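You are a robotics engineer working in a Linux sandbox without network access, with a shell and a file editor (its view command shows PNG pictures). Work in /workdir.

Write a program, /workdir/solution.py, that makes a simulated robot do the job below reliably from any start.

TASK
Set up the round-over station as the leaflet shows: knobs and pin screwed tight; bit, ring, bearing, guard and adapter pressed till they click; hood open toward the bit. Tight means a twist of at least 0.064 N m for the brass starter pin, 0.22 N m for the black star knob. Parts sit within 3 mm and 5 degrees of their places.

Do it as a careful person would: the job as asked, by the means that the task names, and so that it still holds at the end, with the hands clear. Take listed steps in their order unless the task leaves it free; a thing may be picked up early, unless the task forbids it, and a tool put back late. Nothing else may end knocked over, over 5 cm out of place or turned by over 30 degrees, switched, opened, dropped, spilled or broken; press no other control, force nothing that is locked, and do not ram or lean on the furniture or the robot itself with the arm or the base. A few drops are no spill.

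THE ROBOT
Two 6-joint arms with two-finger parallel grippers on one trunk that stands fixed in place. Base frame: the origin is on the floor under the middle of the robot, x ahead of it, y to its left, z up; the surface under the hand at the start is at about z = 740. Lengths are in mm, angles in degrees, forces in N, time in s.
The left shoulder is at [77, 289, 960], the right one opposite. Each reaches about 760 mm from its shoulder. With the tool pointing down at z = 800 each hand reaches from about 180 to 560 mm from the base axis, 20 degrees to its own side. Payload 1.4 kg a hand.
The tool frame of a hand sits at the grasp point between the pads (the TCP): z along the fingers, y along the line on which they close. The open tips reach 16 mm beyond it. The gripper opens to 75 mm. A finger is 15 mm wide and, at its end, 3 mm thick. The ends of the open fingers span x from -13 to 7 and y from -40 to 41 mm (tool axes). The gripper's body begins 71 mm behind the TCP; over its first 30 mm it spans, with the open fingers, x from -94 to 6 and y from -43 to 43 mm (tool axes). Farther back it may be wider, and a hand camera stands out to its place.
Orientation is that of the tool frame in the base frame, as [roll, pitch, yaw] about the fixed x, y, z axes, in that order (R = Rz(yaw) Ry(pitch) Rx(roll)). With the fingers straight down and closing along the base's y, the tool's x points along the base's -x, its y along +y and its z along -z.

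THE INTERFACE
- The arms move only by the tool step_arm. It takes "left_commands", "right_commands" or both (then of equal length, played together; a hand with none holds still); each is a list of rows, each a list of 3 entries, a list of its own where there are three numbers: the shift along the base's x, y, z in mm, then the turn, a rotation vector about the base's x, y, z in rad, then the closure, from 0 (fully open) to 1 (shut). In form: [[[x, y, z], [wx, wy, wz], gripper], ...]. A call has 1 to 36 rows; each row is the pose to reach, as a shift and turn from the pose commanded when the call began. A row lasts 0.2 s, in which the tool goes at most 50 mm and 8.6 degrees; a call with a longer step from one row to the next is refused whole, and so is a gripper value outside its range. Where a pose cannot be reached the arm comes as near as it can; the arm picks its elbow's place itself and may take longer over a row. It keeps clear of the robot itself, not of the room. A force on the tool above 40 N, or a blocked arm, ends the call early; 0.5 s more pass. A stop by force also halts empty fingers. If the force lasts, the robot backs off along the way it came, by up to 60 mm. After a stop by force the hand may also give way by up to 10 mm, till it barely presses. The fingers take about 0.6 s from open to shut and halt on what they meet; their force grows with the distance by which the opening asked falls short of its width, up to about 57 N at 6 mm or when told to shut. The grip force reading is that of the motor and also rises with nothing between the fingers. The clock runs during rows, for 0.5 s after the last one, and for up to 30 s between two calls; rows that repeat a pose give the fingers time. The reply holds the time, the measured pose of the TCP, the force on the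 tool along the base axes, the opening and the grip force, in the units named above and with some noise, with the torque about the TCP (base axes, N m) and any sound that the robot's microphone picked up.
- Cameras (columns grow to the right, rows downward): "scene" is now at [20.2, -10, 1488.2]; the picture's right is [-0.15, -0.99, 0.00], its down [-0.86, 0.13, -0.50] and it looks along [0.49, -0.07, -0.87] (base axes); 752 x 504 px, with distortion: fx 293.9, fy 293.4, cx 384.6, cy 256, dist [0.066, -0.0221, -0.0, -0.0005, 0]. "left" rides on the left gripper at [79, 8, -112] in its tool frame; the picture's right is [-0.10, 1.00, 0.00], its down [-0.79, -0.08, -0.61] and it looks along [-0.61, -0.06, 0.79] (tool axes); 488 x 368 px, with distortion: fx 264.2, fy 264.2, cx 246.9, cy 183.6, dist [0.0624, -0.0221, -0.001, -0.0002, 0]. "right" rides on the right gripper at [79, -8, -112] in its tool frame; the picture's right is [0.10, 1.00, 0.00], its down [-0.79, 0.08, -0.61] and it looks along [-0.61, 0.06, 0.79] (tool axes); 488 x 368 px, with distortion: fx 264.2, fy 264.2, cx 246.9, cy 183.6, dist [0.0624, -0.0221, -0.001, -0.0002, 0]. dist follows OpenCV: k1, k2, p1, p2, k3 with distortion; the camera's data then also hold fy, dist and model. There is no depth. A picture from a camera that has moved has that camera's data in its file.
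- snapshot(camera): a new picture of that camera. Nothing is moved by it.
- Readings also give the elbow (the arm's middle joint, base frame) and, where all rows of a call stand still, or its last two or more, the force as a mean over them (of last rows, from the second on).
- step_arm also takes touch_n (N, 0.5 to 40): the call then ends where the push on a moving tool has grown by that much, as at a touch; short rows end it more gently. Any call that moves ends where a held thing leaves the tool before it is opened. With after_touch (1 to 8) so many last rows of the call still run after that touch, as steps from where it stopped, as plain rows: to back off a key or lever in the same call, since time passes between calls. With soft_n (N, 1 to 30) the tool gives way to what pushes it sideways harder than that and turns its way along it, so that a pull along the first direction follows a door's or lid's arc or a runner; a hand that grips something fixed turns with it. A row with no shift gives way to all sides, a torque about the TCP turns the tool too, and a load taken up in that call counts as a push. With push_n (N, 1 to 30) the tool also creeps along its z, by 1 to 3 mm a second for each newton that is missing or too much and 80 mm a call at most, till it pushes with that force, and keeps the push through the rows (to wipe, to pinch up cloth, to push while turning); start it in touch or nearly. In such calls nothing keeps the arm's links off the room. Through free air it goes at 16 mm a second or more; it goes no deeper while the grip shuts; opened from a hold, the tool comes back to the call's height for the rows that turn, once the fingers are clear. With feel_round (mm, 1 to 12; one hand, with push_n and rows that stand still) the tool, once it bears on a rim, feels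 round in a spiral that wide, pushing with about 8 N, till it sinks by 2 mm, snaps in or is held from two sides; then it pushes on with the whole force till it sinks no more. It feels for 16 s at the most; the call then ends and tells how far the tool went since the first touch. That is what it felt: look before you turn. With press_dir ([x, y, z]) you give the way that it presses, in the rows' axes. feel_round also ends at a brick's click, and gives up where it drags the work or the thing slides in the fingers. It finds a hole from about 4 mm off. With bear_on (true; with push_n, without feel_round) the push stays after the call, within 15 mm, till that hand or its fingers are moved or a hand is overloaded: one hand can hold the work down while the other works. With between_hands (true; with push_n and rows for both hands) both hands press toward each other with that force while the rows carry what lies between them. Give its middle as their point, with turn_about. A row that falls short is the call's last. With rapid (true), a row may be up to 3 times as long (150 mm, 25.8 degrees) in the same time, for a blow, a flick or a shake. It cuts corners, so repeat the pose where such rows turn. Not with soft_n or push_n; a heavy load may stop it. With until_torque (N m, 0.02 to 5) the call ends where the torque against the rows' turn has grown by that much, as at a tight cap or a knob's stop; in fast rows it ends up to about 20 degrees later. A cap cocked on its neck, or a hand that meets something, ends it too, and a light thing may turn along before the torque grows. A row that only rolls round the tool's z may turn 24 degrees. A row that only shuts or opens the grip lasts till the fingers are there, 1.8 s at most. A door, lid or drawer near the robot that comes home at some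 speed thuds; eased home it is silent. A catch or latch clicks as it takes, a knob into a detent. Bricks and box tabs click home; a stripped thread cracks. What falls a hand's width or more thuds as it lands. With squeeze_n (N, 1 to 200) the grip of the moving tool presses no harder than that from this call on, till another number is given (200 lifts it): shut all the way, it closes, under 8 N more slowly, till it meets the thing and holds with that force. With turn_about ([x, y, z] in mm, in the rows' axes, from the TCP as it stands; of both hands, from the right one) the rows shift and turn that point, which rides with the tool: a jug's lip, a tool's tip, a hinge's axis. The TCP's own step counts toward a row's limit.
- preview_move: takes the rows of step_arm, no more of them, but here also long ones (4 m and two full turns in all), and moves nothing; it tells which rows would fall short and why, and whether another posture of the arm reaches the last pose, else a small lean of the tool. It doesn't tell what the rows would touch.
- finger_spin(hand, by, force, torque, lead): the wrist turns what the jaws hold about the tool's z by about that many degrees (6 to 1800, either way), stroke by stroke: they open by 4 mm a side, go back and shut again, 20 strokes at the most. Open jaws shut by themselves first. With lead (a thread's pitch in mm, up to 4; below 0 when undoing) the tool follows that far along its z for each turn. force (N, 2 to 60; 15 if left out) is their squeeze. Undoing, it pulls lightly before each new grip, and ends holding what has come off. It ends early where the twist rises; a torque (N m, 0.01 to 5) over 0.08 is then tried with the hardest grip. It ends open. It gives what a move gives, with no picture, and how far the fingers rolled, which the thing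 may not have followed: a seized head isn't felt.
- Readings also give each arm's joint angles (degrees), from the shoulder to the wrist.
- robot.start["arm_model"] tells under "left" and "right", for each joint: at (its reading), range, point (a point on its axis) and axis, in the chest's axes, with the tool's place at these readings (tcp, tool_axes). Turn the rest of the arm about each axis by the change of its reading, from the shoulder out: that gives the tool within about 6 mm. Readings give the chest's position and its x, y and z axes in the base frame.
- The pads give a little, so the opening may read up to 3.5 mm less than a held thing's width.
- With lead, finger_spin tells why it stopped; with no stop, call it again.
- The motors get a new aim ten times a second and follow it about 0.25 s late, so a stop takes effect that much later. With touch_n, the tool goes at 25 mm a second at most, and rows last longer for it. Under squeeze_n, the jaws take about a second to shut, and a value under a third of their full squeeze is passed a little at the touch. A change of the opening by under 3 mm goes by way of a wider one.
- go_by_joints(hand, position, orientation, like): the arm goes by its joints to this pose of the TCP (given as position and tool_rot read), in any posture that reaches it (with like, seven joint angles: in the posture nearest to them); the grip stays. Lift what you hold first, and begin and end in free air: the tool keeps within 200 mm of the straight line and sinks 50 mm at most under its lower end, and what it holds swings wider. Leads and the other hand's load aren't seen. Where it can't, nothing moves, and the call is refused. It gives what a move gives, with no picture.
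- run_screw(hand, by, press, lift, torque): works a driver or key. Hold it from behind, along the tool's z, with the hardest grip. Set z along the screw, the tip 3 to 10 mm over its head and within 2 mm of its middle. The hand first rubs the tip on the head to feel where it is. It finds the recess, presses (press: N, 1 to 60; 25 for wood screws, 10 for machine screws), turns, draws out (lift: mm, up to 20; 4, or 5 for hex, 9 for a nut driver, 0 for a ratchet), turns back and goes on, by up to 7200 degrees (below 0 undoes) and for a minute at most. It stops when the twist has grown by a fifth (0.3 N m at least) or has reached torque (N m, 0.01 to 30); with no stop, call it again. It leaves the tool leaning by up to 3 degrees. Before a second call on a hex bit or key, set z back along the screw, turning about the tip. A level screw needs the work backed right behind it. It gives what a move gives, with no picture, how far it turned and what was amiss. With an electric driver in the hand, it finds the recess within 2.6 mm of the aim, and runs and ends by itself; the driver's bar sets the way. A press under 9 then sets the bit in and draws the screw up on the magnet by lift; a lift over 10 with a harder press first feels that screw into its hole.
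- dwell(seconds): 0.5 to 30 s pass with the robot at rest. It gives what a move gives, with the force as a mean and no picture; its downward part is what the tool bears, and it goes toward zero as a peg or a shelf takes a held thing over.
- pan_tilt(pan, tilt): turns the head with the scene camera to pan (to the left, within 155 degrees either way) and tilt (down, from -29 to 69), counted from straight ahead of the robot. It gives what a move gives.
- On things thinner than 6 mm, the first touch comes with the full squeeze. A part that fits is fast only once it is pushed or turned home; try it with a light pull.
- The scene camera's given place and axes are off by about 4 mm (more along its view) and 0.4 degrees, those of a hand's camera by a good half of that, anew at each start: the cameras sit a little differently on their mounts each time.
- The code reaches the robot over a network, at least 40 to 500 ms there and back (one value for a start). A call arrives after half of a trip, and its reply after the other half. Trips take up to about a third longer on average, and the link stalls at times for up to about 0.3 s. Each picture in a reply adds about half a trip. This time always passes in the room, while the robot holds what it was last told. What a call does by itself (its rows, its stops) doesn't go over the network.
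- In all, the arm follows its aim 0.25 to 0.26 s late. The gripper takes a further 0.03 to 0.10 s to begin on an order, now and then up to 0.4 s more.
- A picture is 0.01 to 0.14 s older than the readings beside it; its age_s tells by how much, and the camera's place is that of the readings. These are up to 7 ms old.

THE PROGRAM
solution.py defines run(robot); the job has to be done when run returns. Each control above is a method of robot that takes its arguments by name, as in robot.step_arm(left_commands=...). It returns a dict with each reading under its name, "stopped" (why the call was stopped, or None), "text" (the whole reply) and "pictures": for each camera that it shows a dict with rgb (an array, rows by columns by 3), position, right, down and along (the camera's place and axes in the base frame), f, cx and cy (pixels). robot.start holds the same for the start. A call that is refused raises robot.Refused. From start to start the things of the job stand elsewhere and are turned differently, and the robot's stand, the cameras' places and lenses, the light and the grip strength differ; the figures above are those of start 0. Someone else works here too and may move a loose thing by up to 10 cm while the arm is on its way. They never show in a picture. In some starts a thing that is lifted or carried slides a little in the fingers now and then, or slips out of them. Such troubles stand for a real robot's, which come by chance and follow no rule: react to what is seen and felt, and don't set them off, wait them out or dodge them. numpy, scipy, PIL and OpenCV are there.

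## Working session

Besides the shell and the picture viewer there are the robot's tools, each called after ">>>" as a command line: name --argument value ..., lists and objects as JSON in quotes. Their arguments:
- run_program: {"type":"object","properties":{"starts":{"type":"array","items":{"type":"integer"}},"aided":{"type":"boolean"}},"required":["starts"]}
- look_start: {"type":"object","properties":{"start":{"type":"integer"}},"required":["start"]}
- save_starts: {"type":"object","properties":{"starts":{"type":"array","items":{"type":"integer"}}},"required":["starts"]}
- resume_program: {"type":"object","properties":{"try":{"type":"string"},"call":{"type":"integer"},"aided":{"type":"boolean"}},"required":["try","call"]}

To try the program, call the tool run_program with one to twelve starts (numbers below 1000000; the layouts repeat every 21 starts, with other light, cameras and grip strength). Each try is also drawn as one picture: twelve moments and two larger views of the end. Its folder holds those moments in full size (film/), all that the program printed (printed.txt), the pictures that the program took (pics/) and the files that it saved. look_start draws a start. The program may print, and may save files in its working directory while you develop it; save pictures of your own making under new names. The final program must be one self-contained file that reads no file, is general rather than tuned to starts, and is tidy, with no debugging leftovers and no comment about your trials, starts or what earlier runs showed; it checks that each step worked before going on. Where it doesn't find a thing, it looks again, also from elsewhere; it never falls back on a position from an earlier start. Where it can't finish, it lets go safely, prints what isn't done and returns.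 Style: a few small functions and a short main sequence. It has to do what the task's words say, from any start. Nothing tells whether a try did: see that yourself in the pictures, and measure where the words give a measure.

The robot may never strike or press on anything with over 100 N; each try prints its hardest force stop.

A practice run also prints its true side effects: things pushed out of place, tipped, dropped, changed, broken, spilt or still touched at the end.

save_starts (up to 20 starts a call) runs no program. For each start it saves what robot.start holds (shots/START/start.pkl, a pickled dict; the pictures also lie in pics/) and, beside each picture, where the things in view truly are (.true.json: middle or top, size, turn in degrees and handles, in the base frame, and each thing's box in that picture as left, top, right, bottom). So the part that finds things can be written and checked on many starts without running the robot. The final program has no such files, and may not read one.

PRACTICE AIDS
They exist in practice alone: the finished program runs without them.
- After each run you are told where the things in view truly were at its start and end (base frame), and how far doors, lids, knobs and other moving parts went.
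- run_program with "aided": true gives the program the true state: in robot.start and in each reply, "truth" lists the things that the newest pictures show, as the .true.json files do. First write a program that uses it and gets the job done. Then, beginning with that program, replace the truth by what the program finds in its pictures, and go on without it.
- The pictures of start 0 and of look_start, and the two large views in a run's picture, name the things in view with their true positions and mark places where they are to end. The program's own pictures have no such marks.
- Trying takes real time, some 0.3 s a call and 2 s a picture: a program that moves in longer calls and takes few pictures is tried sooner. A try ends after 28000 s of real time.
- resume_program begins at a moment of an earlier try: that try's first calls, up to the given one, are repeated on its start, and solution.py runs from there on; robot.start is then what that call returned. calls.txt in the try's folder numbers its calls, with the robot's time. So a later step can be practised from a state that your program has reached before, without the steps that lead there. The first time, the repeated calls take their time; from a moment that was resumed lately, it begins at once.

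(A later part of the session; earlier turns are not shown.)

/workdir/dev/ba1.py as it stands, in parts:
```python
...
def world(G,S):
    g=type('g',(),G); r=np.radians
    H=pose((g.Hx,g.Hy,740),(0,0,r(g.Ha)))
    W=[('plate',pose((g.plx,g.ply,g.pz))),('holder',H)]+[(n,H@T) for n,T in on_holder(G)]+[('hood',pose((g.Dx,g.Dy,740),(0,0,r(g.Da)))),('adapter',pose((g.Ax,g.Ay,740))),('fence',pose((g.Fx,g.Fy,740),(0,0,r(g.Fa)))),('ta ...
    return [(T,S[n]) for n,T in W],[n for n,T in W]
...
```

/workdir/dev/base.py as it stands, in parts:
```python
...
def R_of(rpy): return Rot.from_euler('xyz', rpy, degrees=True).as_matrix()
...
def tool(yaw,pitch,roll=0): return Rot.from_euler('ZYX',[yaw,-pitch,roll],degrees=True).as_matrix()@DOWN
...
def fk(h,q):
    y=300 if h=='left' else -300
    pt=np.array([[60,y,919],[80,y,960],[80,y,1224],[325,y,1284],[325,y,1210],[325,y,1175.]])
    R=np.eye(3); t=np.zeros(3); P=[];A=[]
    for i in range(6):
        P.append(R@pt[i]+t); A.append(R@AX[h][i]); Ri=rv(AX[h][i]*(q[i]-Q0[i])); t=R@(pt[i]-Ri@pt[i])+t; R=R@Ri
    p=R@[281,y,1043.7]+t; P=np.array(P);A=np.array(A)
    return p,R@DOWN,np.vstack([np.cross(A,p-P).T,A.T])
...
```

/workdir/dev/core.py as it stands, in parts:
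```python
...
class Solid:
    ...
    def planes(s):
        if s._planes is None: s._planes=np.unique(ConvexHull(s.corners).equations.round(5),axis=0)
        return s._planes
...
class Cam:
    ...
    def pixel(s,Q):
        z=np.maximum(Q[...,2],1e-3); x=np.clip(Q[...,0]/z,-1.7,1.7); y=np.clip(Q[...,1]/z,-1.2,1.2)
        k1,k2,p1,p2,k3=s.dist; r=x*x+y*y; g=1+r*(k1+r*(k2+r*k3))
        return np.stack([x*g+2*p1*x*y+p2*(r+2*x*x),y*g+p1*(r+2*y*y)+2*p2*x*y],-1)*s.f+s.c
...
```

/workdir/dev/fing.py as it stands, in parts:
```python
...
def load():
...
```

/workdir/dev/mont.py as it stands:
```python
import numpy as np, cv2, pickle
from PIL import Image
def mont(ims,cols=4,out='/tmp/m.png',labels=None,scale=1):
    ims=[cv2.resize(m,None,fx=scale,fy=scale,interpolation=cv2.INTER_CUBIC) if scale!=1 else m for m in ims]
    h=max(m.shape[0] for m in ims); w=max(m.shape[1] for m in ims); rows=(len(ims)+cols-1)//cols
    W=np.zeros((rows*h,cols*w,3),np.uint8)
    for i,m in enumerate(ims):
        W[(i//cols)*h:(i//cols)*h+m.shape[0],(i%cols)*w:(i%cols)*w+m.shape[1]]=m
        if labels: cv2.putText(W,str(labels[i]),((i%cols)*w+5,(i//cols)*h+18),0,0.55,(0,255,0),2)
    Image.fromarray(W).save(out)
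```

```bash
mkdir -p /workdir/src; cd /workdir/src; cat > s1_shapes.py <<'EOF'
"""Sets up the round-over station as its leaflet shows.

Every thing has a small solid model. Its edges are fitted to each picture, and one
Kalman filter joins these fits to the places of the things, the seat of a part in the
fingers and the errors of the arms and cameras. Lengths are in mm, angles in rad.
"""
from functools import lru_cache
from itertools import product

import cv2
import numpy as np
from numpy.linalg import inv, norm
from scipy.spatial import ConvexHull
from scipy.spatial.transform import Rotation

TABLE = 740.0
HANDS = ("left", "right")
DEG = np.pi / 180


class Trouble(Exception):
    """A step did not work."""


# ---------------------------------------------------------------- poses

def pose(shift=(0, 0, 0), turn=(0, 0, 0)):
    T = np.eye(4)
    T[:3, :3], T[:3, 3] = Rotation.from_rotvec(turn).as_matrix(), shift
    return T


def at(x=0.0, y=0.0, z=0.0, yaw=0.0):
    return pose((x, y, z), (0, 0, yaw))


def moved(T, step):
    """T shifted and turned about its own origin, along the base axes."""
    out = pose(T[:3, 3] + step[:3], step[3:])
    out[:3, :3] = out[:3, :3] @ T[:3, :3]
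    return out


def step_between(A, B):
    """The step for which moved(A, step) is B."""
    return np.r_[B[:3, 3] - A[:3, 3], Rotation.from_matrix(B[:3, :3] @ A[:3, :3].T).as_rotvec()]


def carry(T, points):
    return points @ T[:3, :3].T + T[:3, 3]


def adjoint(T):
    R = T[:3, :3]
    return np.block([[R, np.cross(T[:3, 3], R.T).T], [np.zeros((3, 3)), R]])


def yaw_of(T):
    return np.arctan2(T[1, 0], T[0, 0])


def tilt_of(T):
    return np.arccos(np.clip(T[2, 2], -1, 1))


def unit(v):
    return v / (norm(v, axis=-1, keepdims=True) + 1e-12)


# ---------------------------------------------------------------- solids

def line(a, b, gap=3.0):
    """Samples (place and direction) of a straight edge."""
    a, b = np.array(a, float), np.array(b, float)
    length = norm(b - a)
    n = int(max(1, min(length / gap, 8 + length / 10)))
    return np.c_[a + np.outer((np.arange(n) + .5) / n, b - a), np.tile(unit(b - a), (n, 1))]


def loop(outline, z):
    corners = np.c_[outline, np.full(len(outline), z)]
    return np.vstack([line(a, b) for a, b in zip(corners, np.roll(corners, -1, 0))])


def circle(x, y, r, z):
    a = np.linspace(0, 2 * np.pi, int(10 + 2 * r), endpoint=False)
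    return np.c_[x + r * np.cos(a), y + r * np.sin(a), z + 0 * a, -np.sin(a), np.cos(a), 0 * a]


class Solid:
    """A convex piece with its colour, its edges and upright bores (x, y, radius)."""

    def __init__(self, corners, colour, edges=(), bores=(), barrel=None):
        self.corners = np.array(corners, float)
        self.colour, self.bores, self.barrel = colour, bores, barrel
        self.edges = np.vstack([*edges, np.zeros((0, 6))])
        self.planes = np.unique(ConvexHull(self.corners).equations.round(5), axis=0)
        self.middle = (self.corners.max(0) + self.corners.min(0)) / 2
        self.radius = norm(self.corners - self.middle, axis=1).max()

    def edges_from(self, eye):
        """The edges, with the two sides of a cylinder as that eye sees them."""
        if not self.barrel:
            return self.edges
        x, y, r, low, high = self.barrel
        toward = np.arctan2(eye[1] - y, eye[0] - x)
        aside = np.arccos(min(1, r / np.hypot(eye[0] - x, eye[1] - y)))
        feet = [(x + r * np.cos(a), y + r * np.sin(a)) for a in (toward - aside, toward + aside)]
        return np.vstack([self.edges] + [line((*p, low), (*p, high), 2) for p in feet])


def slab(outline, low, high):
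    return [(*p, z) for p in outline for z in (low, high)]


def rectangle(x0, x1, y0, y1):
    return [(x0, y0), (x1, y0), (x1, y1), (x0, y1)]


def box(x0, x1, y0, y1, low, high, colour, bores=(), marks=()):
    outline = rectangle(x0, x1, y0, y1)
    edges = [loop(outline, low), loop(outline, high), *marks]
    edges += [line((*p, low), (*p, high)) for p in outline] + [circle(*b, high) for b in bores]
    return Solid(slab(outline, low, high), colour, edges, bores)


def rod(r, low, high, colour, bore=0, marks=(), x=0, y=0):
    rims = [circle(x, y, radius, z) for radius in (r, bore) if radius for z in (low, high)]
    return Solid(np.vstack(rims)[:, :3], colour, [*rims, *marks],
                 [(x, y, bore)] if bore else [], (x, y, r, low, high))


def disc(r):
    return circle(0, 0, r, 0)[:, :2]


METAL = (np.nan,) * 3
WHITE, BLACK, DARK, GREY = (200, 200, 200), (25, 25, 28), (45, 45, 48), (62, 62, 68)
WOOD, BOARD, BRASS, SLATE = (175, 150, 110), (130, 95, 60), (170, 125, 30), (105, 115, 120)
YELLOW, ORANGE, RED, BLUE = (200, 165, 25), (220, 90, 25), (180, 45, 45), (35, 75, 160)


def plate_shape():
    """From the middle of the recess, at the top; x points away from the robot."""
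    arrow = [(0, 110.3), (-6.9, 96.1), (-2.2, 96.1), (-2.2, 76.8), (2.2, 76.8), (2.2, 96.1), (6.9, 96.1)]
    marks = [circle(x, y, 4, 0) for x in (-62.5, 133.5) for y in (-137.8, 137.8)]
    marks += [loop(np.add(arrow, (-54.5, 0)), 0), circle(0, 0, 28, -6.4)]
    foot = rectangle(-74.3, 144.8, -149.5, 149.5)
    return [box(-74.6, 145.1, -149.8, 149.8, -6.4, 0, WHITE, [(0, 0, 28), (-50, -64.9, 3.1)], marks),
            Solid(slab(foot, -39.8, -6.4), BLACK, [loop(foot, -39.8)], [(0, 0, 28)]),
            Solid(slab(disc(28), -30, -6.4), BLACK, [circle(0, 0, 21.7, -6.4)], [(0, 0, 21.7)]),
            rod(12.2, -30, -11.4, METAL, 5.6),
            rod(3, 0, 15.5, METAL, x=68, y=100), rod(3, 0, 15.5, METAL, x=68, y=-100)]


def bit_shape():
    solids = [rod(5.8, 0, 25.4, METAL), rod(2.9, 40.3, 49.4, METAL)]
    angles = np.array([-85, -65, -45, -25, -5, 15, 35, 55, 78]) * DEG
    radii = np.array([10.9, 11.9, 12.1, 13.8, 15.9, 16.2, 16.2, 16.2, 16.2])
    for side in (1, -1):
        rim = side * np.c_[radii * np.cos(angles), radii * np.sin(angles)]
        edges = [line((*p, z), (*q, z)) for k, z in ((1, 25.4), (1, 33.8), (.6, 40.3))
                 for p, q in zip(k * rim[:-1], k * rim[1:])]
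        rim = np.vstack([rim, -rim[:1]])
        solids += [Solid(slab(rim, 25.4, 33.8), YELLOW, edges), Solid(slab(.6 * rim, 33.8, 40.3), YELLOW)]
    return solids


def knob_shape():
    a = np.linspace(0, 2 * np.pi, 40, endpoint=False)
    star = np.c_[np.cos(a), np.sin(a)] * (14.75 + 2.55 * np.cos(5 * a))[:, None]
    edges = [loop(star, 42), loop(star, 55.5), circle(0, 0, 3.5, 55.5)]
    lobes = [Solid(slab(np.roll(star, 3 - 8 * i, 0)[:7], 42, 55.5), DARK) for i in range(5)]
    return [rod(8.7, 0, 42, DARK), Solid(slab(disc(12.2), 42, 55.5), DARK, edges), *lobes]


def fence_shape():
    """From the middle between its two holes, at the underside."""
    bridge = [line((x, -29.7, z), (x, 29.7, z)) for x in (14.8, 25) for z in (0, 5.7)]
    solids = [box(-59.8, -41.9, -140, 140, 28.4, 49.9, METAL),
              Solid(slab(rectangle(14.8, 25, -29.7, 29.7), 0, 5.7), METAL, bridge)]
    for s in (-1, 1):
        solids += [box(-59.8, -41.9, s * 22.2, s * 140, 0, 28.4, BOARD),
                   box(-41.9, 25, s * 29.7, s * 140, 0, 5.7, METAL, [(0, s * 100, 3.3)])]
        solids += [rod(2.95, 49.9, 58.9, METAL, x=-50.8, y=s * y) for y in (14, 72, 112)]
    return solids


def hood_shape():
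    """Open toward -x."""
    return [box(-28, 28.3, -29.2, 29.2, 32.1, 35.1, GREY), rod(15.8, 35.1, 54, GREY, 12.8),
            box(-28, 28.3, -29.2, -26.2, 0, 32.1, GREY), box(-28, 28.3, 26.2, 29.2, 0, 32.1, GREY),
            box(25.3, 28.3, -29.2, 29.2, 0, 32.1, GREY)]


def feather_shape():
    """From the middle between its two holes, at the underside of the bar; so is the guard."""
    return [box(-9.2, 8, -33.7, 33.7, 0, 9.7, YELLOW, [(0, -20, 3.1), (0, 20, 3.1)]),
            box(-18.4, -9.2, -33.7, 33.7, -7.2, 9.7, YELLOW), box(-8.5, 7.7, -11.1, 11.1, 9.7, 27.2, YELLOW),
            Solid(slab(rectangle(-18.4, -9.2, -31.7, 31.7), -28, -7.2), YELLOW)]


def guard_shape():
    return [box(-9.1, 8, -25, 25, 0, 17.7, ORANGE, [(0, -14, 3.1), (0, 14, 3.1)]),
            box(-51.2, -9.1, -25.4, 25.4, 0, 3.7, ORANGE), box(-53.8, -51.2, -25.4, 25.4, -19.4, 3.7, ORANGE)]


def leaflet_shape():
    corners = np.array([(0, -210, 0), (0, 210, 0), (149, 210, 258), (149, -210, 258)], float)
    edges = [line(a, b) for a, b in zip(corners, np.roll(corners, -1, 0))]
    return [Solid([*corners, *(corners + (3, 0, 0))], WHITE, edges)]


def finger_shape(side):
    """One finger in the tool frame, with the gripper shut."""
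    sections = [[(front, side * outer, z), (back, side * inner, z), (front, side * inner, z),
                 (back, side * (.3 * inner + .7 * outer), z)]
                for z, front, back, inner, outer in ((16, 5.1, -4, 0, 2.95), (8, 6.25, -12.5, 0, 3.55),
                                                     (-9, 5, -25.6, .3, 7.3), (-26, 6.4, -42.8, 1.8, 12.5),
                                                     (-44, 6.2, -56, 2, 20.4), (-72, 8, -85, 2, 27))]
    solids = []
    for i, (a, b) in enumerate(zip(sections, sections[1:])):
        edges = [line(a[k], b[k], 1.5) for k in (0, 1) if i < 4] + ([line(a[2], a[0], .9)] if i == 0 else [])
        solids.append(Solid(a + b, (55, 55, 60), edges))
    return solids


SHAPES = {
    "table": [Solid(slab(rectangle(100, 950, -620, 900), -20, 0), SLATE)],
    "plate": plate_shape(), "leaflet": leaflet_shape(), "holder": [box(-120, 120, -80, 80, 0, 18, WOOD)],
    "bit": bit_shape(), "ring": [rod(27.7, 0, 6.4, RED, 17.9)], "pin": [rod(6.8, 0, 29, BRASS)],
    "bearing": [rod(9.5, 0, 7.4, METAL, marks=[circle(0, 0, 8.1, 7.4), circle(0, 0, 5, 7.4)])],
    "knob": knob_shape(), "featherboard": feather_shape(), "guard": guard_shape(),
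    "fence": fence_shape(), "hood": hood_shape(),
    "adapter": [rod(19.6, 0, 20.3, BLUE), rod(17.2, 20.3, 44.9, BLUE, 13.3)],
    "palm": [Solid(slab(rectangle(-94, 10, -68, 68), -101, -55), DARK)],
}
FINGERS = {side: finger_shape(side) for side in (-1, 1)}
ON_HOLDER = {
    "bit": at(-95, 48, 4), "pin": at(-95, 0, 18), "bearing": at(-95, -48, 23.2), "ring": at(23, 40, 26),
    "left knob": at(-41, 40, 18, -.31), "right knob": at(-41, -40, 18, -.31), "guard": at(47.2, -40.2, 38),
    "left featherboard": at(99.3, 41, 46), "right featherboard": at(99.3, -41, 46),
}


def kind_of(name):
    return name.split()[-1]


EOF
cat > s2_kin.py <<'EOF'
# ---------------------------------------------------------------- the arms' joints

JOINT_ZERO = np.array([0, 0, 90, 90, 90, 0]) * DEG
JOINT_RANGE = np.array([(-140, 165), (-80, 112), (24, 170), (-85, 85), (6, 174), (-116, 116)]) * DEG
DOWN = np.diag([-1.0, 1, -1, 1])


def side_of(hand):
    return 1 if hand == "left" else -1


def chain(hand, q):
    """The tool's pose, and each joint's place and axis, at these joint angles."""
    s = side_of(hand)
    places = np.array([(60, 0, 919), (80, 0, 960), (80, 0, 1224), (325, 0, 1284), (325, 0, 1210), (325, 0, 1175.)])
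    places[:, 1] = 300 * s
    axes = np.array([(0, 0, -s), (0, 1, 0), (0, 1, 0), (0, 1, 0), (s, 0, 0), (0, 0, s)], float)
    turns = Rotation.from_rotvec(axes * (q - JOINT_ZERO)[:, None]).as_matrix()
    T, links = np.eye(4), []
    for place, turn in zip(places, turns):
        T[:3, 3] += T[:3, :3] @ (place - turn @ place)
        T[:3, :3] = T[:3, :3] @ turn
        link = T.copy()
        link[:3, 3] = carry(T, place)
        links.append(link)
    T[:3, 3] = carry(T, np.array([281, 300 * s, 1043.7]))
    links = np.array(links)
    return T @ DOWN, links, np.einsum("nij,nj->ni", links[:, :3, :3], axes)


def joint_jacobian(T, links, axes):
    return np.vstack([np.cross(axes, T[:3, 3] - links[:, :3, 3]).T, axes.T])


def joints_for(hand, T):
    """The joint angles of a tool pose with the elbow up; None out of reach."""
    s = side_of(hand)
    R = (T @ DOWN)[:3, :3]
    roll_axis, centre = R[:, 2], T[:3, 3] + R @ (44, 0, 166.3)
    swing = np.arctan2(centre[1] - 300 * s, centre[0] - 60)
    ahead, across = np.array([np.cos(swing), np.sin(swing), 0]), np.array([-np.sin(swing), np.cos(swing), 0])
    lean, slope = -np.arcsin(roll_axis @ across), np.arctan2(roll_axis @ ahead, roll_axis[2])
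    u = (centre - (60, 300 * s, 0)) @ ahead + 74 * np.sin(slope) - 20
    v = centre[2] + 74 * np.cos(slope) - 960
    upper, fore, kink = 264, np.hypot(245, 60), np.arctan2(245, 60)
    bend = (u * u + v * v - upper ** 2 - fore ** 2) / (2 * upper * fore)
    if abs(bend) > 1:
        return None
    bend = np.arccos(bend)
    shoulder = np.arctan2(u, v) - np.arctan2(fore * np.sin(bend), upper + fore * np.cos(bend))
    wrist = Rotation.from_euler("ZYX", [swing, slope, lean]).as_matrix().T @ R
    q = JOINT_ZERO + (-s * swing, shoulder, bend - kink, slope - shoulder - bend + kink, s * lean, s * yaw_of(wrist))
    return q if joint_room(q) > 0 else None


def joint_room(q):
    return min((q - JOINT_RANGE[:, 0]).min(), (JOINT_RANGE[:, 1] - q).min())


def error_basis(hand, q):
    """How a misplaced link, or a joint that sags under the arm's weight, moves the tool."""
    T, links, axes = chain(hand, q)
    columns = [adjoint(at(*-T[:3, 3]) @ link) for link in (at(*links[0, :3, 3]), *links)]
    masses = np.array([0, 1.5, 1.0, .4, .4, .9])
    centres = (links[:, :3, 3] + np.vstack([links[1:, :3, 3], T[:3, 3]])) / 2
    loads = [axes[j] @ np.cross(masses[j:] @ (centres[j:] - links[j, :3, 3]), (0, 0, -.01)) for j in range(1, 5)]
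    return np.hstack(columns + [joint_jacobian(T, links, axes)[:, 1:5] * loads])


ARM_DOUBT = np.r_[np.tile([1.2] * 3 + [.7 * DEG] * 3, 7), np.array([.15, .15, .6, .6]) * DEG]


EOF
cat s1_shapes.py s2_kin.py > /tmp/t.py; cat >> /tmp/t.py <<'EOF'
import sys,pickle; sys.path.insert(0,'/workdir/dev'); import base
np.set_printoptions(precision=2,suppress=True,linewidth=200)
rng=np.random.default_rng(0); worst=0;none=0
for h in HANDS:
    for i in range(300):
        q=np.radians([rng.uniform(-60,60),rng.uniform(0,80),rng.uniform(26,130),rng.uniform(-20,84),rng.uniform(40,140),rng.uniform(-110,110)])
        T,l,a=chain(h,q); p,R,J=base.fk(h,q); assert np.abs(T[:3,3]-p).max()<1e-6 and np.abs(J-joint_jacobian(T,l,a)).max()<1e-6
        q2=joints_for(h,T)
        if q2 is None: none+=1
        else: worst=max(worst,np.abs(q2-q).max())
print(worst,none)
# sequential prediction test of the error model on the survey
L=pickle.load(open('/workdir/runs/004_start19/log.pkl','rb')); est,G=pickle.load(open('/workdir/dev/ba2.pkl','rb'))
def camT(p):
    T=np.eye(4); T[:3,:3]=Rotation.from_matrix(np.array([p['right'],p['down'],p['along']]).T).as_matrix(); T[:3,3]=p['position']; return T
print(L[[i for i in est][0]]['pic']['right'],L[[i for i in est][0]]['pic']['position'])
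for h in HANDS:
    D=[]
    for i,l in enumerate(L):
        if i in est and l['hand']==h:
            r=l['last']; Tt=np.eye(4); Tt[:3,:3]=base.R_of(r[h+'_tool_rot']); Tt[:3,3]=r[h+'_position']; q=np.radians(np.array(r[h+'_joint angles'])[[0,1,3,4,5,6]])
            true=est[i]@inv(camT(l['pic']))@Tt; D.append((error_basis(h,q),step_between(Tt,true),q))
    print(h,len(D),'raw',np.array([d[1] for d in D]).std(0)*[1,1,1,57,57,57],np.array([d[1] for d in D]).mean(0)*[1,1,1,57,57,57])
    for st,sr,sg,n1,n2 in [(1.2,.7,1,.5,.12),(.6,.7,1,.5,.12),(2,.7,1,.5,.12),(1.2,.4,1,.5,.12),(1.2,1.2,1,.5,.12),(1.2,.7,.3,.5,.12),(1.2,.7,3,.5,.12),(1.2,.7,1,.8,.12),(1.2,.7,1,.5,.2),(1.2,.7,1,.35,.08)]:
        sd=np.r_[np.tile([st]*3+[sr*DEG]*3,7),np.array([.15,.15,.6,.6])*DEG*sg]; P=np.diag(sd**2); x=np.zeros(len(sd)); N=np.diag(np.r_[[n1]*3,[n2*DEG]*3]**2); E=[];ll=0
        for B,y,q in D:
            S=B@P@B.T+N; e=y-B@x; K=P@B.T@inv(S); x+=K@e; P-=K@B@P; E.append(e); m=e@inv(S)@e; ll+=min(m,25)+np.linalg.slogdet(S)[1]
        E=np.array(E)*[1,1,1,57,57,57]; print((st,sr,sg,n1,n2),'%.0f'%ll,np.median(np.abs(E[5:]),0)*1.48,np.abs(E[5:]).max(0))
EOF
python3 /tmp/t.py
```

```text
1.63202784619898e-14 0
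[-0.55  0.83 -0.01] [374.1 -80.  953. ]
left 45 raw [2.35 1.76 1.93 0.5  0.72 0.62] [-2.32 -2.21 -0.7   1.45 -2.03 -2.07]
(1.2, 0.7, 1, 0.5, 0.12) -1388 [0.83 0.88 0.55 0.11 0.14 0.12] [2.72 3.41 2.15 0.7  0.78 0.6 ]
(0.6, 0.7, 1, 0.5, 0.12) -1320 [1.17 0.94 0.55 0.11 0.1  0.12] [2.57 2.93 1.98 0.61 0.87 0.61]
(2, 0.7, 1, 0.5, 0.12) -1401 [0.74 0.81 0.54 0.11 0.14 0.12] [2.76 3.92 2.75 0.78 0.68 0.59]
(1.2, 0.4, 1, 0.5, 0.12) -1380 [0.82 0.78 0.53 0.1  0.1  0.11] [2.69 3.1  2.12 0.61 0.7  0.52]
(1.2, 1.2, 1, 0.5, 0.12) -1381 [0.81 0.87 0.57 0.11 0.13 0.11] [2.72 3.56 2.15 0.76 0.76 0.75]
(1.2, 0.7, 0.3, 0.5, 0.12) -1387 [0.79 0.79 0.54 0.12 0.11 0.12] [2.69 3.49 2.21 0.79 0.71 0.6 ]
(1.2, 0.7, 3, 0.5, 0.12) -1380 [0.84 0.9  0.57 0.11 0.14 0.12] [2.74 3.44 2.1  0.69 0.78 0.6 ]
(1.2, 0.7, 1, 0.8, 0.12) -1378 [1.07 0.88 0.54 0.1  0.12 0.11] [2.61 3.31 2.09 0.65 0.79 0.57]
(1.2, 0.7, 1, 0.5, 0.2) -1321 [0.88 0.86 0.56 0.12 0.09 0.15] [2.7  3.08 2.08 0.67 0.8  0.55]
(1.2, 0.7, 1, 0.35, 0.08) -1336 [0.75 0.81 0.54 0.1  0.15 0.11] [2.75 4.1  2.29 0.83 0.71 0.68]
right 64 raw [1.43 1.64 1.35 0.75 0.83 0.86] [ 1.02  0.44 -2.79 -0.58  0.87  1.96]
(1.2, 0.7, 1, 0.5, 0.12) -1733 [0.49 0.97 0.65 0.14 0.2  0.2 ] [1.82 6.93 4.67 1.11 4.65 5.55]
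(0.6, 0.7, 1, 0.5, 0.12) -1730 [0.47 1.12 0.75 0.12 0.2  0.2 ] [1.91 6.24 4.82 1.02 4.67 5.52]
(2, 0.7, 1, 0.5, 0.12) -1728 [0.58 0.96 0.65 0.14 0.21 0.2 ] [1.71 7.14 4.63 1.2  4.64 5.56]
(1.2, 0.4, 1, 0.5, 0.12) -1746 [0.56 1.07 0.69 0.11 0.21 0.17] [1.86 6.55 4.55 1.   4.63 5.52]
(1.2, 1.2, 1, 0.5, 0.12) -1718 [0.52 0.95 0.67 0.14 0.2  0.2 ] [1.75 7.1  4.75 1.16 4.67 5.57]
(1.2, 0.7, 0.3, 0.5, 0.12) -1750 [0.56 0.96 0.68 0.11 0.18 0.2 ] [1.84 6.82 4.82 0.76 4.68 5.56]
(1.2, 0.7, 3, 0.5, 0.12) -1724 [0.53 1.   0.66 0.14 0.2  0.2 ] [1.82 6.95 4.65 1.17 4.65 5.55]
(1.2, 0.7, 1, 0.8, 0.12) -1649 [0.53 1.24 0.97 0.15 0.22 0.2 ] [1.94 6.43 4.75 1.35 4.65 5.51]
(1.2, 0.7, 1, 0.5, 0.2) -1795 [0.58 1.04 0.54 0.08 0.2  0.22] [1.93 6.91 4.66 0.79 4.65 5.59]
(1.2, 0.7, 1, 0.35, 0.08) -1709 [0.56 1.   0.65 0.15 0.21 0.2 ] [1.78 7.26 4.67 1.3  4.65 5.57]
```

```bash
cd /workdir/src; python3 -c "
import pickle
r=pickle.load(open('../shots/0/start.pkl','rb')); p=r['pictures']['left']; print({k:(v.tolist() if hasattr(v,'tolist') else v) for k,v in p.items() if k!='rgb'}); print(list(r))"
sed -i 's/^ARM_DOUBT = .*/ARM_DOUBT = np.r_[np.tile([1.5] * 3 + [.6 * DEG] * 3, 7), np.array([.1, .1, .4, .4]) * DEG]/' s2_kin.py
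cat > s3_world.py <<'EOF'
# ---------------------------------------------------------------- what is known of the room

def doubt(across, up, tilt, yaw):
    """Standard deviations of a pose, from mm and degrees."""
    return np.array([across, across, up, tilt * DEG, tilt * DEG, yaw * DEG])


SLACK = doubt(.6, .6, .15, .15)
ON_TABLE, SEATED = doubt(10, .3, .1, 7), doubt(.25, .25, .3, .6)


class World:
    """Kalman filter. A frame rests on its parent: the base (None), a thing or a hand."""

    def __init__(self):
        self.x, self.P = np.zeros(0), np.zeros((0, 0))
        self.slots, self.rest, self.parent = {}, {}, {}
        self.read, self.basis, self.opening = {}, {}, {}
        self.things = []
        for hand in HANDS:
            self.forget(hand + " arm", ARM_DOUBT)
            self.forget(hand + " slack", SLACK)
        self.put("table", None, at(z=TABLE), np.zeros(6))

    def forget(self, key, sigma):
        if key not in self.slots:
            self.slots[key] = len(self.x) + np.arange(len(sigma))
            self.x, self.P = np.pad(self.x, (0, len(sigma))), np.pad(self.P, (0, len(sigma)))
        i = self.slots[key]
        self.x[i] = self.P[i] = self.P[:, i] = 0
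        self.P[i, i] = np.square(sigma)

    def loosen(self, key, sigma):
        self.P[self.slots[key], self.slots[key]] += np.square(sigma)

    def put(self, name, parent, rest, sigma):
        self.parent[name], self.rest[name] = parent, rest
        self.forget(name, sigma)
        if kind_of(name) in SHAPES and name not in self.things:
            self.things.append(name)

    def attach(self, name, parent, sigma):
        """Leave a thing where it is, and let it follow another frame from now on."""
        self.put(name, parent, inv(self.pose(parent)) @ self.pose(name), sigma)

    def note_arm(self, hand, read, q):
        if hand in self.read:
            kept = np.exp(-norm(step_between(self.read[hand], read) * [1, 1, 1, 200, 200, 200]) / 150)
            i = self.slots[hand + " slack"]
            self.x[i] *= kept
            self.P[i] *= kept
            self.P[:, i] *= kept
            self.loosen(hand + " slack", SLACK * np.sqrt(1 - kept ** 2))
        self.read[hand], self.basis[hand] = read, error_basis(hand, q)

    def arm_error(self, hand, basis):
        return basis @ self.x[self.slots[hand + " arm"]] + self.x[self.slots[hand + " slack"]]

    def pose(self, name):
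        if name is None:
            return np.eye(4)
        if name in HANDS:
            return moved(self.read[name], self.arm_error(name, self.basis[name]))
        return self.pose(self.parent[name]) @ self.rest[name] @ pose(*np.split(self.x[self.slots[name]], 2))

    def jacobian(self, name):
        """The twist of a frame about the base's origin for each entry of the state."""
        if name is None:
            return np.zeros((6, len(self.x)))
        if name in HANDS:
            J, about = self.jacobian(None), adjoint(at(*self.pose(name)[:3, 3]))
            J[:, self.slots[name + " arm"]], J[:, self.slots[name + " slack"]] = about @ self.basis[name], about
            return J
        J = self.jacobian(self.parent[name])
        J[:, self.slots[name]] = adjoint(self.pose(name))
        return J

    def family(self, name):
        """A thing and all that rests on it."""
        return [name] + [n for child in self.things if self.parent[child] == name for n in self.family(child)]

    def pieces(self, name):
        """The solids of a thing or of a hand's fingers, with their poses."""
        T = self.pose(name)
        if name in HANDS:
            return [(T @ at(y=side * self.opening[name] / 2), FINGERS[side]) for side in (-1, 1)]
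        return [(T, SHAPES[kind_of(name)])]

    def scene(self, without=()):
        palms = [(self.pose(hand), SHAPES["palm"]) for hand in HANDS if hand not in without]
        return palms + [p for name in (*self.things, *HANDS) if name not in without for p in self.pieces(name)]


def cast(pieces, eye, rays):
    """Distance, colour and upward part of the normal where each ray first meets a solid."""
    depth, colour, up = np.full(len(rays), np.inf), np.full((len(rays), 3), np.nan), np.zeros(len(rays))
    for T, solids in pieces:
        start, ways = carry(inv(T), eye), rays @ T[:3, :3]
        for solid in solids:
            centre = solid.middle - start
            k = np.flatnonzero(centre @ centre - (ways @ centre) ** 2 < solid.radius ** 2)
            if not len(k):
                continue
            normals = solid.planes[:, :3]
            closing = ways[k] @ normals.T + 1e-9
            reach = -(normals @ start + solid.planes[:, 3]) / closing
            entries = np.where(closing < 0, reach, -np.inf)
            enter, leave = entries.max(1), np.where(closing > 0, reach, np.inf).min(1)
            rising = (normals @ T[2, :3])[entries.argmax(1)]
            for x, y, r in solid.bores:
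                flat = ways[k, :2]
                off = start[:2] + flat * enter[:, None] - (x, y)
                a, b, c = (flat * flat).sum(1) + 1e-12, (off * flat).sum(1), (off * off).sum(1) - r * r
                enter = np.where(c < 0, enter + (np.sqrt(np.maximum(b * b - a * c, 0)) - b) / a, enter)
                rising = np.where(c < 0, 0, rising)
            hit = (0 < enter) & (enter < np.minimum(leave, depth[k]))
            depth[k[hit]], colour[k[hit]], up[k[hit]] = enter[hit], solid.colour, rising[hit]
    return depth, colour, up


# ---------------------------------------------------------------- pictures

def camera_pose(picture):
    axes = np.array([picture["right"], picture["down"], picture["along"]]).T
    return pose(picture["position"], Rotation.from_matrix(axes).as_rotvec())


class Picture:
    def __init__(self, data, camera):
        self.frame, self.rgb, self.fields = camera + " camera", data["rgb"].astype(np.float32), {}
        self.size = np.array(self.rgb.shape[1::-1])
        self.f, self.c = np.array([data["f"], data["fy"]]), np.array([data["cx"], data["cy"]])
        self.dist = np.array(data["dist"], float)
        smooth = cv2.GaussianBlur(self.rgb, (0, 0), .7)
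        gx, gy = cv2.Sobel(smooth, -1, 1, 0, scale=.25), cv2.Sobel(smooth, -1, 0, 1, scale=.25)
        scale = 1 / (np.sqrt((gx * gx + gy * gy).sum(2, keepdims=True)) + 20)
        gx, gy = gx * scale, gy * scale
        self.gradients = np.dstack([gx, gy, (gx * gx - gy * gy).sum(2), 2 * (gx * gy).sum(2)])

    def pixels(self, points):
        """Where points in the camera's frame show."""
        z = np.maximum(points[..., 2], 1e-3)
        x, y = np.clip(points[..., 0] / z, -1.7, 1.7), np.clip(points[..., 1] / z, -1.2, 1.2)
        k1, k2, p1, p2, k3 = self.dist
        r = x * x + y * y
        gain = 1 + r * (k1 + r * (k2 + r * k3)) + 2 * (p1 * y + p2 * x)
        return np.stack([x * gain + p2 * r, y * gain + p1 * r], -1) * self.f + self.c

    def rays(self, pixels):
        K = np.array([[self.f[0], 0, self.c[0]], [0, self.f[1], self.c[1]], [0, 0, 1]])
        flat = cv2.undistortPoints(pixels.reshape(-1, 1, 2), K, self.dist).reshape(-1, 2)
        return unit(np.c_[flat, np.ones(len(flat))])

    def inside(self, pixels):
        return ((pixels > 3) & (pixels < self.size - 4)).all(-1)

    def response(self, pixels, edges, blur):
        """How well the picture's gradients suit the edges, for each set of pixel places."""
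        if blur not in self.fields:
            field = cv2.GaussianBlur(self.gradients, (0, 0), blur) * np.sqrt(1 + blur ** 2 / 2, dtype=np.float32)
            field[[0, -1]] = field[:, [0, -1]] = 0
            self.fields[blur] = field.reshape(-1, 8)
        u, v = np.clip(pixels + .5, 0, self.size - 1).astype(np.int32).T
        n, step = edges.normals, edges.steps
        plain = np.where(step.any(1), .3, 1)
        wanted = np.c_[step * n[:, :1], step * n[:, 1:], plain * (n[:, 0] ** 2 - n[:, 1] ** 2), plain * 2 * n.prod(1)]
        found = self.fields[blur].take((v * self.size[0] + u).T, axis=0)
        return found.reshape(len(found), -1) @ wanted.astype(np.float32).ravel()

    def profiles(self, edges, reach):
        """The contrast across each edge, in steps of half a pixel."""
        offsets = np.arange(-reach - 1, reach + 1.1, .5)
        along = edges.normals[:, ::-1] * (1, -1)
        across = edges.pixels[:, None] + offsets[:, None] * edges.normals[:, None]
        rgb = sum(cv2.remap(self.rgb, (across + k * along[:, None]).astype(np.float32), None, cv2.INTER_CUBIC,
                            borderMode=cv2.BORDER_REPLICATE) for k in (-.8, 0, .8)) / 3
        change = (rgb[:, 4:] + rgb[:, 3:-1] - rgb[:, :-4] - rgb[:, 1:-3]) / 3
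        size, agreed = norm(change, axis=2), np.einsum("nsc,nc->ns", change, edges.steps)
        agreed = np.maximum(agreed, 0) * np.clip(1.4 * agreed / (size + 1e-6), 0, 1)
        return np.where(edges.steps.any(1)[:, None], agreed, size), offsets[2:-2]


def nearest_peaks(profiles, offsets, expected, width):
    """For each edge, the offset and weight of the clearest contrast near the expected offset."""
    middle = profiles[:, 1:-1]
    peak = (middle >= profiles[:, :-2]) & (middle > profiles[:, 2:]) & (middle > 4)
    worth = peak * middle / (middle + 15) * np.exp(-.5 * ((offsets[1:-1] - expected[:, None]) / width) ** 2)
    i, j = np.arange(len(worth)), worth.argmax(1)
    a, b, c = profiles[i, j], profiles[i, j + 1], profiles[i, j + 2]
    found = worth[i, j] > 0
    return found * (offsets[j + 1] + .25 * (a - c) / np.minimum(a - 2 * b + c, -1e-6)), found * b / (b + 15)


class Edges:
    """The edge samples of some things that a picture should show."""

    def __init__(self, world, picture, names, blockers, most=2000):
        camera = world.pose(picture.frame)
        eye, into = camera[:3, 3], inv(camera)
        parts = [(i, into @ T, solid.edges_from(carry(inv(T), eye)))
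                 for i, name in enumerate(names) for T, solids in world.pieces(name) for solid in solids]
        self.owners = np.concatenate([np.full(len(e), i) for i, _, e in parts])
        self.points = np.vstack([carry(T, e[:, :3]) for _, T, e in parts])
        ways = np.vstack([e[:, 3:] @ T[:3, :3].T for _, T, e in parts])
        self.pixels = picture.pixels(self.points)
        along = picture.pixels(self.points + .5 * ways) - self.pixels
        self.normals, self.steps = unit(along)[:, ::-1] * (1, -1), np.zeros_like(ways)
        depth = self.points[:, 2]
        self.keep((depth > 30) & picture.inside(self.pixels) & (norm(along, axis=1) * depth > .1 * picture.f[0]))
        self.thin(3 * most)
        if len(self.points):
            self.drop_hidden(picture, camera, blockers)
        self.thin(most)

    def keep(self, which):
        self.__dict__ = {key: value[which] for key, value in vars(self).items()}

    def thin(self, most):
        self.keep(np.random.default_rng(0).permutation(len(self.points))[:most])

    def drop_hidden(self, picture, camera, blockers):
        """Also notes the change of colour across an edge, where the model can tell it."""
        beside = [picture.rays(self.pixels + k * self.normals) for k in (1.3, -1.3)]
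        rays = np.vstack([unit(self.points), *beside]) @ camera[:3, :3].T
        depth, colour, up = (a.reshape(3, len(self.points), -1) for a in cast(blockers, camera[:3, 3], rays))
        lit = colour * (.8 + .2 * up)
        step = np.nan_to_num(lit[1] - lit[2]) * (colour[1] != colour[2]).any(1, keepdims=True)
        self.steps = unit(step) * (norm(step, axis=1, keepdims=True) > 35)
        self.keep((depth[..., 0] + [[1], [12], [12]] > norm(self.points, axis=1)).all(0))

    def flow(self, picture):
        """Pixel motion for a twist of the samples in the camera's frame."""
        x, y, z = self.points.T
        shift = np.moveaxis(np.array([[z, 0 * z, -x], [0 * z, z, -y]]) / z ** 2, 2, 0) * picture.f[:, None]
        return np.concatenate([shift, np.cross(self.points[:, None], shift)], axis=2)


# ---------------------------------------------------------------- fitting the models

def relative(world, picture, names):
    """The twists of things in the camera's frame for each entry of the state."""
    into, own = adjoint(inv(world.pose(picture.frame))), world.jacobian(picture.frame)
    return np.vstack([into @ (world.jacobian(name) - own) for name in names])


def align(picture, edges, spread):
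    """Random search for the twist, within its covariance, that lays the edges on the picture."""
    rng, flow = np.random.default_rng(0), edges.flow(picture)
    metric, firmness = np.einsum("nij,nik->jk", flow, flow) / len(flow), inv(spread)
    width = np.sqrt(np.trace(metric @ spread))
    if width < 1.2:
        return np.zeros(6)

    def draw(covariance, n):
        return rng.normal(size=(n, 6)) @ np.linalg.cholesky((covariance + covariance.T) / 2).T

    twists = draw(2 * spread, int(np.clip(300 * width, 800, 4000)))
    for blur in [b for b in (6, 4, 3, 2, 1.5) if b < width / 2] + [1.5, 1, 1]:
        places = edges.pixels + (twists @ flow.reshape(-1, 6).T).reshape(len(twists), -1, 2)
        worth = picture.response(places, edges, blur) - .3 * ((twists @ firmness) * twists).sum(1)
        best = twists[np.argsort(-worth)[:24]]
        steps = draw(inv(firmness + metric / blur ** 2), 600) * rng.uniform(.1, 1, (600, 1))
        twists = np.vstack([best, np.tile(best, (25, 1)) + steps])
    return best[0]


def fit(world, picture, names, least=.45):
    """Fit things that move as one. Returns how much of each shows as its model says (None: out of view).

    The filter takes the result in only if the share of all edges is at least `least`.
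    """
    start = world.x.copy()
    edges = Edges(world, picture, names, world.scene(), 300)
    if len(edges.points) < 12:
        return dict.fromkeys(names)
    G = relative(world, picture, names[:1])
    scatter = adjoint(at(*edges.points.mean(0))) * doubt(.06, .12, .06, .06)
    spread = G @ world.P @ G.T + scatter @ scatter.T
    world.x += world.P @ G.T @ np.linalg.solve(spread, align(picture, edges, spread))
    for widths in ((2.5, 2, 1.5, 1), (1, .8, .7)):
        edges, G = Edges(world, picture, names, world.scene()), relative(world, picture, names)
        if len(edges.points) < 12:
            world.x = start
            return dict.fromkeys(names)
        n = len(edges.points)
        A = np.zeros((n, len(names), 6))
        A[np.arange(n), edges.owners] = np.einsum("ni,nij->nj", edges.normals, edges.flow(picture))
        A = A.reshape(n, -1)
        spread = G @ world.P @ G.T + np.kron(np.eye(len(names)), scatter @ scatter.T)
        profiles, offsets = picture.profiles(edges, 2 + int(2 * widths[0]))
        behind, twist = G @ (start - world.x), np.zeros(len(G))
        for width in widths:
            found, weight = nearest_peaks(profiles, offsets, A @ twist, width)
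            weight *= np.where(edges.steps.any(1), 1, .6) / (1 + ((found - A @ twist) / (.7 * width)) ** 2) ** 2
            information = A.T @ (A * weight[:, None])
            gain = inv(np.eye(len(G)) + information @ spread)
            pull = gain @ A.T @ (weight * (found - A @ behind))
            twist = behind + spread @ pull
        world.x = start + world.P @ G.T @ pull
    met = (weight > 0) & (abs(found - A @ twist) < 1)
    if met.mean() < least:
        world.x = start
    else:
        world.P -= world.P @ G.T @ gain @ information @ G @ world.P
        world.P = (world.P + world.P.T) / 2
    counts = np.bincount(edges.owners, minlength=len(names))
    return {name: met[edges.owners == i].mean() if counts[i] >= 12 else None for i, name in enumerate(names)}


def free_spots(world, picture, without, area, gap):
    """Places on the table, over which the camera sees no known thing."""
    spots = np.array(list(product(np.arange(*area[:2], gap), np.arange(*area[2:], gap), [TABLE + 30])))
    camera = world.pose(picture.frame)
    ways = spots - camera[:3, 3]
    clear = cast(world.scene(without), camera[:3, 3], unit(ways))[0] > norm(ways, axis=1)
    return spots[clear & picture.inside(picture.pixels(carry(inv(camera), spots)))] - (0, 0, 30)


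def candidates(world, picture, name, area, yaws, lift):
    """The likeliest poses of a thing that stands on the table."""
    family, camera = world.family(name), world.pose(picture.frame)
    spots = free_spots(world, picture, family, area, 6) + (0, 0, lift)
    if not len(spots):
        return []
    middle = spots[norm(spots - spots.mean(0), axis=1).argmin()]
    shifts = ((spots - middle) @ camera[:3, :3]).astype(np.float32)
    blur = np.clip(round(6 * picture.f[0] / norm(middle - camera[:3, 3])), 2, 6)
    found = []
    for yaw in yaws:
        world.put(name, None, at(*middle, yaw), ON_TABLE)
        edges = Edges(world, picture, family, [p for n in family + ["table"] for p in world.pieces(n)], 90)
        if len(edges.points) > 12:
            worth = np.concatenate([picture.response(picture.pixels(edges.points + part[:, None]), edges, blur)
                                    for part in np.array_split(shifts, 12)]) / len(edges.points)
            found += [(worth[i], *spots[i], yaw) for i in np.argsort(-worth)[:30]]
    kept = []
    for _, *place, yaw in sorted(found, reverse=True):
        T = at(*place, yaw)
        if all(norm(step_between(T, other) * [1, 1, 1, 60, 60, 60]) > 20 for other in kept):
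            kept.append(T)
            if len(kept) == 6:
                break
    return kept


def search(world, picture, name, area, yaws, lift=0):
    """Look for a thing all over an area. Returns whether it was found."""
    trials = []
    for T in candidates(world, picture, name, area, yaws, lift):
        world.put(name, None, T, ON_TABLE)
        x, P = world.x.copy(), world.P.copy()
        fit(world, picture, world.family(name), 0)
        edges = Edges(world, picture, world.family(name), world.scene())
        if len(edges.points) > 25:
            worth = picture.response(edges.pixels[None], edges, 1)[0] / (len(edges.points) + 25)
            trials.append((worth, world.pose(name)))
        world.x, world.P = x, P
    worth, T = max(trials, key=lambda trial: trial[0], default=(0, at()))
    world.put(name, None, at(*T[:2, 3], TABLE + lift, yaw_of(T)), ON_TABLE)
    world.trials = trials
    if worth > .05:
        fit(world, picture, world.family(name), 0)
    return worth > .05


EOF
cat > /workdir/dev/lib.py <<'EOF'
import os; os.environ['OMP_NUM_THREADS']='1'; os.environ['OPENBLAS_NUM_THREADS']='1'
import sys,pickle,time,glob,json
sys.path.insert(0,'/workdir/dev')
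for f in sorted(glob.glob('/workdir/src/s[0-9]*.py')): exec(compile(open(f).read(),f,'exec'))
from mont import mont
np.set_printoptions(precision=1,suppress=True,linewidth=200)
def tool_of(r,h): return pose(r[h+'_position'],Rotation.from_euler('xyz',r[h+'_tool_rot'],degrees=True).as_rotvec())
def q_of(r,h): return np.radians(np.delete(r[h+'_joint angles'],2))
def overlay(world,pic,scale=2,names=None,gamma=1):
    im=cv2.resize(pic.rgb,None,fx=scale,fy=scale,interpolation=cv2.INTER_CUBIC).clip(0,255)
    im=(255*(im/255)**gamma).astype(np.uint8)
    e=Edges(world,pic,names or [n for n in world.things if n!='table']+list(HANDS),world.scene(),9000)
    for p,m in zip(e.pixels,e.normals):
        t=m[::-1]*(1,-1)*0.5; a=((p+t+.5)*scale-.5)*16; b=((p-t+.5)*scale-.5)*16
        cv2.line(im,tuple(a.astype(int)),tuple(b.astype(int)),(0,255,0),1,cv2.LINE_AA,4)
    return im
def ps(T): return '(%.1f %.1f %.1f y%.1f t%.1f)'%(*T[:3,3],yaw_of(T)/DEG,tilt_of(T)/DEG)
EOF
cat > /workdir/dev/t1.py <<'EOF'
from lib import *
ims=[]
for s in eval(sys.argv[1]):
    L=pickle.load(open('../runs/007_start%d/log.pkl'%s,'rb')); S=[l for l in L if 'pic' in l]
    w=World()
    for h in HANDS: w.note_arm(h,tool_of(S[0]['last'],h),q_of(S[0]['last'],h)); w.opening[h]=75
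    w.put('scene camera',None,camera_pose(S[0]['pic']),doubt(3,6,.4,.4)); pic=Picture(S[0]['pic'],'scene')
    R=lambda a,b,c: np.arange(a,b+.1,c)*DEG
    for name,area,yaws,lift in (('plate',(330,600,-250,150),R(-20,20,5),39.8),('leaflet',(560,850,-400,200),R(-21,21,3),0),('holder',(300,650,0,460),R(-45,45,5),0),('fence',(280,700,-580,-150),R(50,130,4),0),('adapter',(220,720,-520,100),[0],0),('hood',(200,680,-520,100),R(-180,165,15),0)):
        t=time.time(); w.put(name,None,at(),ON_TABLE)
        if name=='holder':
            for n,T in ON_HOLDER.items(): w.put(n,'holder',T,SEATED)
        ok=search(w,pic,name,area,yaws,lift); print(s,name,ok,ps(w.pose(name)),' '.join('%.2f'%a for a,T in w.trials),'%.1fs'%(time.time()-t),flush=True)
    ims.append(overlay(w,pic,2)[160:740,400:1240])
mont(ims,2)
EOF
cd /workdir/dev; python3 t1.py "[0,3,5,12]"
```

```text
{'position': [240.6, 108.3, 1090.4], 'right': [0.1078, 0.9942, -0.0107], 'down': [0.785, -0.0786, 0.6145], 'along': [0.6101, -0.0747, -0.7888], 'f': 264.2, 'cx': 246.9, 'cy': 183.6, 'fy': 264.2, 'dist': [0.0624, -0.0221, -0.001, -0.0002, 0.0], 'model': 'radial', 'age_s': 0.046}
['stopped', 'text', 'time', 'left_position', 'left_tool_rot', 'left_wrist_force', 'left_wrist_torque', 'left_opening', 'left_finger_force', 'left_joint angles', 'left_elbow', 'right_position', 'right_tool_rot', 'right_wrist_force', 'right_wrist_torque', 'right_opening', 'right_finger_force', 'right_joint angles', 'right_elbow', 'chest position', 'chest axes', 'head pan, tilt', 'pictures', 'arm_model']
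0 plate True (443.7 -20.2 779.8 y-0.1 t0.0) 0.64 0.50 0.64 0.63 0.13 0.51 2.0s
0 leaflet True (688.1 8.5 740.0 y0.4 t0.0) 0.61 0.61 0.61 0.28 0.27 0.59 1.6s
0 holder True (436.9 263.8 740.0 y7.2 t0.0) 0.39 0.39 0.11 0.39 0.39 0.07 3.3s
0 fence True (551.8 -342.5 740.0 y94.2 t0.0) 0.25 0.25 0.25 0.25 0.25 0.09 2.8s
0 adapter True (606.5 -138.7 740.0 y0.0 t0.0) 0.20 0.44 0.18 0.5s
0 hood True (422.6 -23.7 740.0 y-76.9 t0.0) 0.31 0.22 0.34 0.26 0.27 0.26 3.0s
3 plate True (440.1 -24.9 779.8 y-0.2 t0.0) 0.67 0.62 0.16 0.67 0.16 0.53 2.1s
3 leaflet True (704.9 -38.8 740.1 y5.8 t0.0) 0.65 0.64 0.30 0.64 0.30 0.65 1.8s
3 holder True (509.6 261.7 740.0 y-20.2 t0.0) 0.40 0.11 0.40 0.40 0.06 0.06 3.6s
3 fence True (540.6 -341.0 740.0 y92.2 t0.0) 0.37 0.37 0.37 0.37 0.37 0.12 3.0s
3 adapter True (623.5 -173.0 740.0 y0.0 t0.0) 0.44 0.27 0.22 0.5s
3 hood True (421.4 -22.4 740.0 y0.1 t0.0) 0.36 0.32 0.27 0.32 0.31 0.30 3.1s
5 plate True (440.4 -27.2 779.8 y0.1 t0.0) 0.64 0.50 0.64 0.64 0.59 0.64 1.8s
5 leaflet True (687.1 -96.7 740.0 y1.1 t0.0) 0.60 0.60 0.22 0.60 0.28 0.27 1.7s
5 holder True (440.9 231.5 740.0 y9.1 t0.0) 0.37 0.37 0.37 0.06 0.37 0.37 3.4s
5 fence True (393.5 -340.2 740.0 y88.5 t0.0) 0.23 0.12 0.12 0.23 0.23 0.23 2.9s
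5 adapter True (582.8 -207.4 740.0 y-0.0 t0.0) 0.45 0.04 0.45 0.5s
5 hood True (420.7 -20.9 740.0 y-104.8 t0.0) 0.28 0.32 0.30 0.27 0.32 0.31 3.0s
12 plate True (486.5 18.2 779.8 y-0.5 t0.0) 0.67 0.48 0.66 0.67 0.45 0.19 1.8s
12 leaflet True (715.6 -90.3 740.0 y-9.4 t0.0) 0.65 0.64 0.65 0.30 0.65 0.66 1.8s
12 holder True (514.7 303.3 740.0 y-3.4 t0.0) 0.39 0.39 0.39 0.11 0.08 0.39 3.4s
12 fence True (483.2 -285.8 740.0 y84.6 t0.0) 0.35 0.35 0.35 0.35 0.35 0.35 3.0s
12 adapter True (523.5 -181.9 740.0 y0.0 t0.0) 0.07 0.43 0.19 0.5s
12 hood True (466.0 23.0 740.0 y-101.8 t0.0) 0.28 0.27 0.27 0.23 0.17 0.17 3.2s
```

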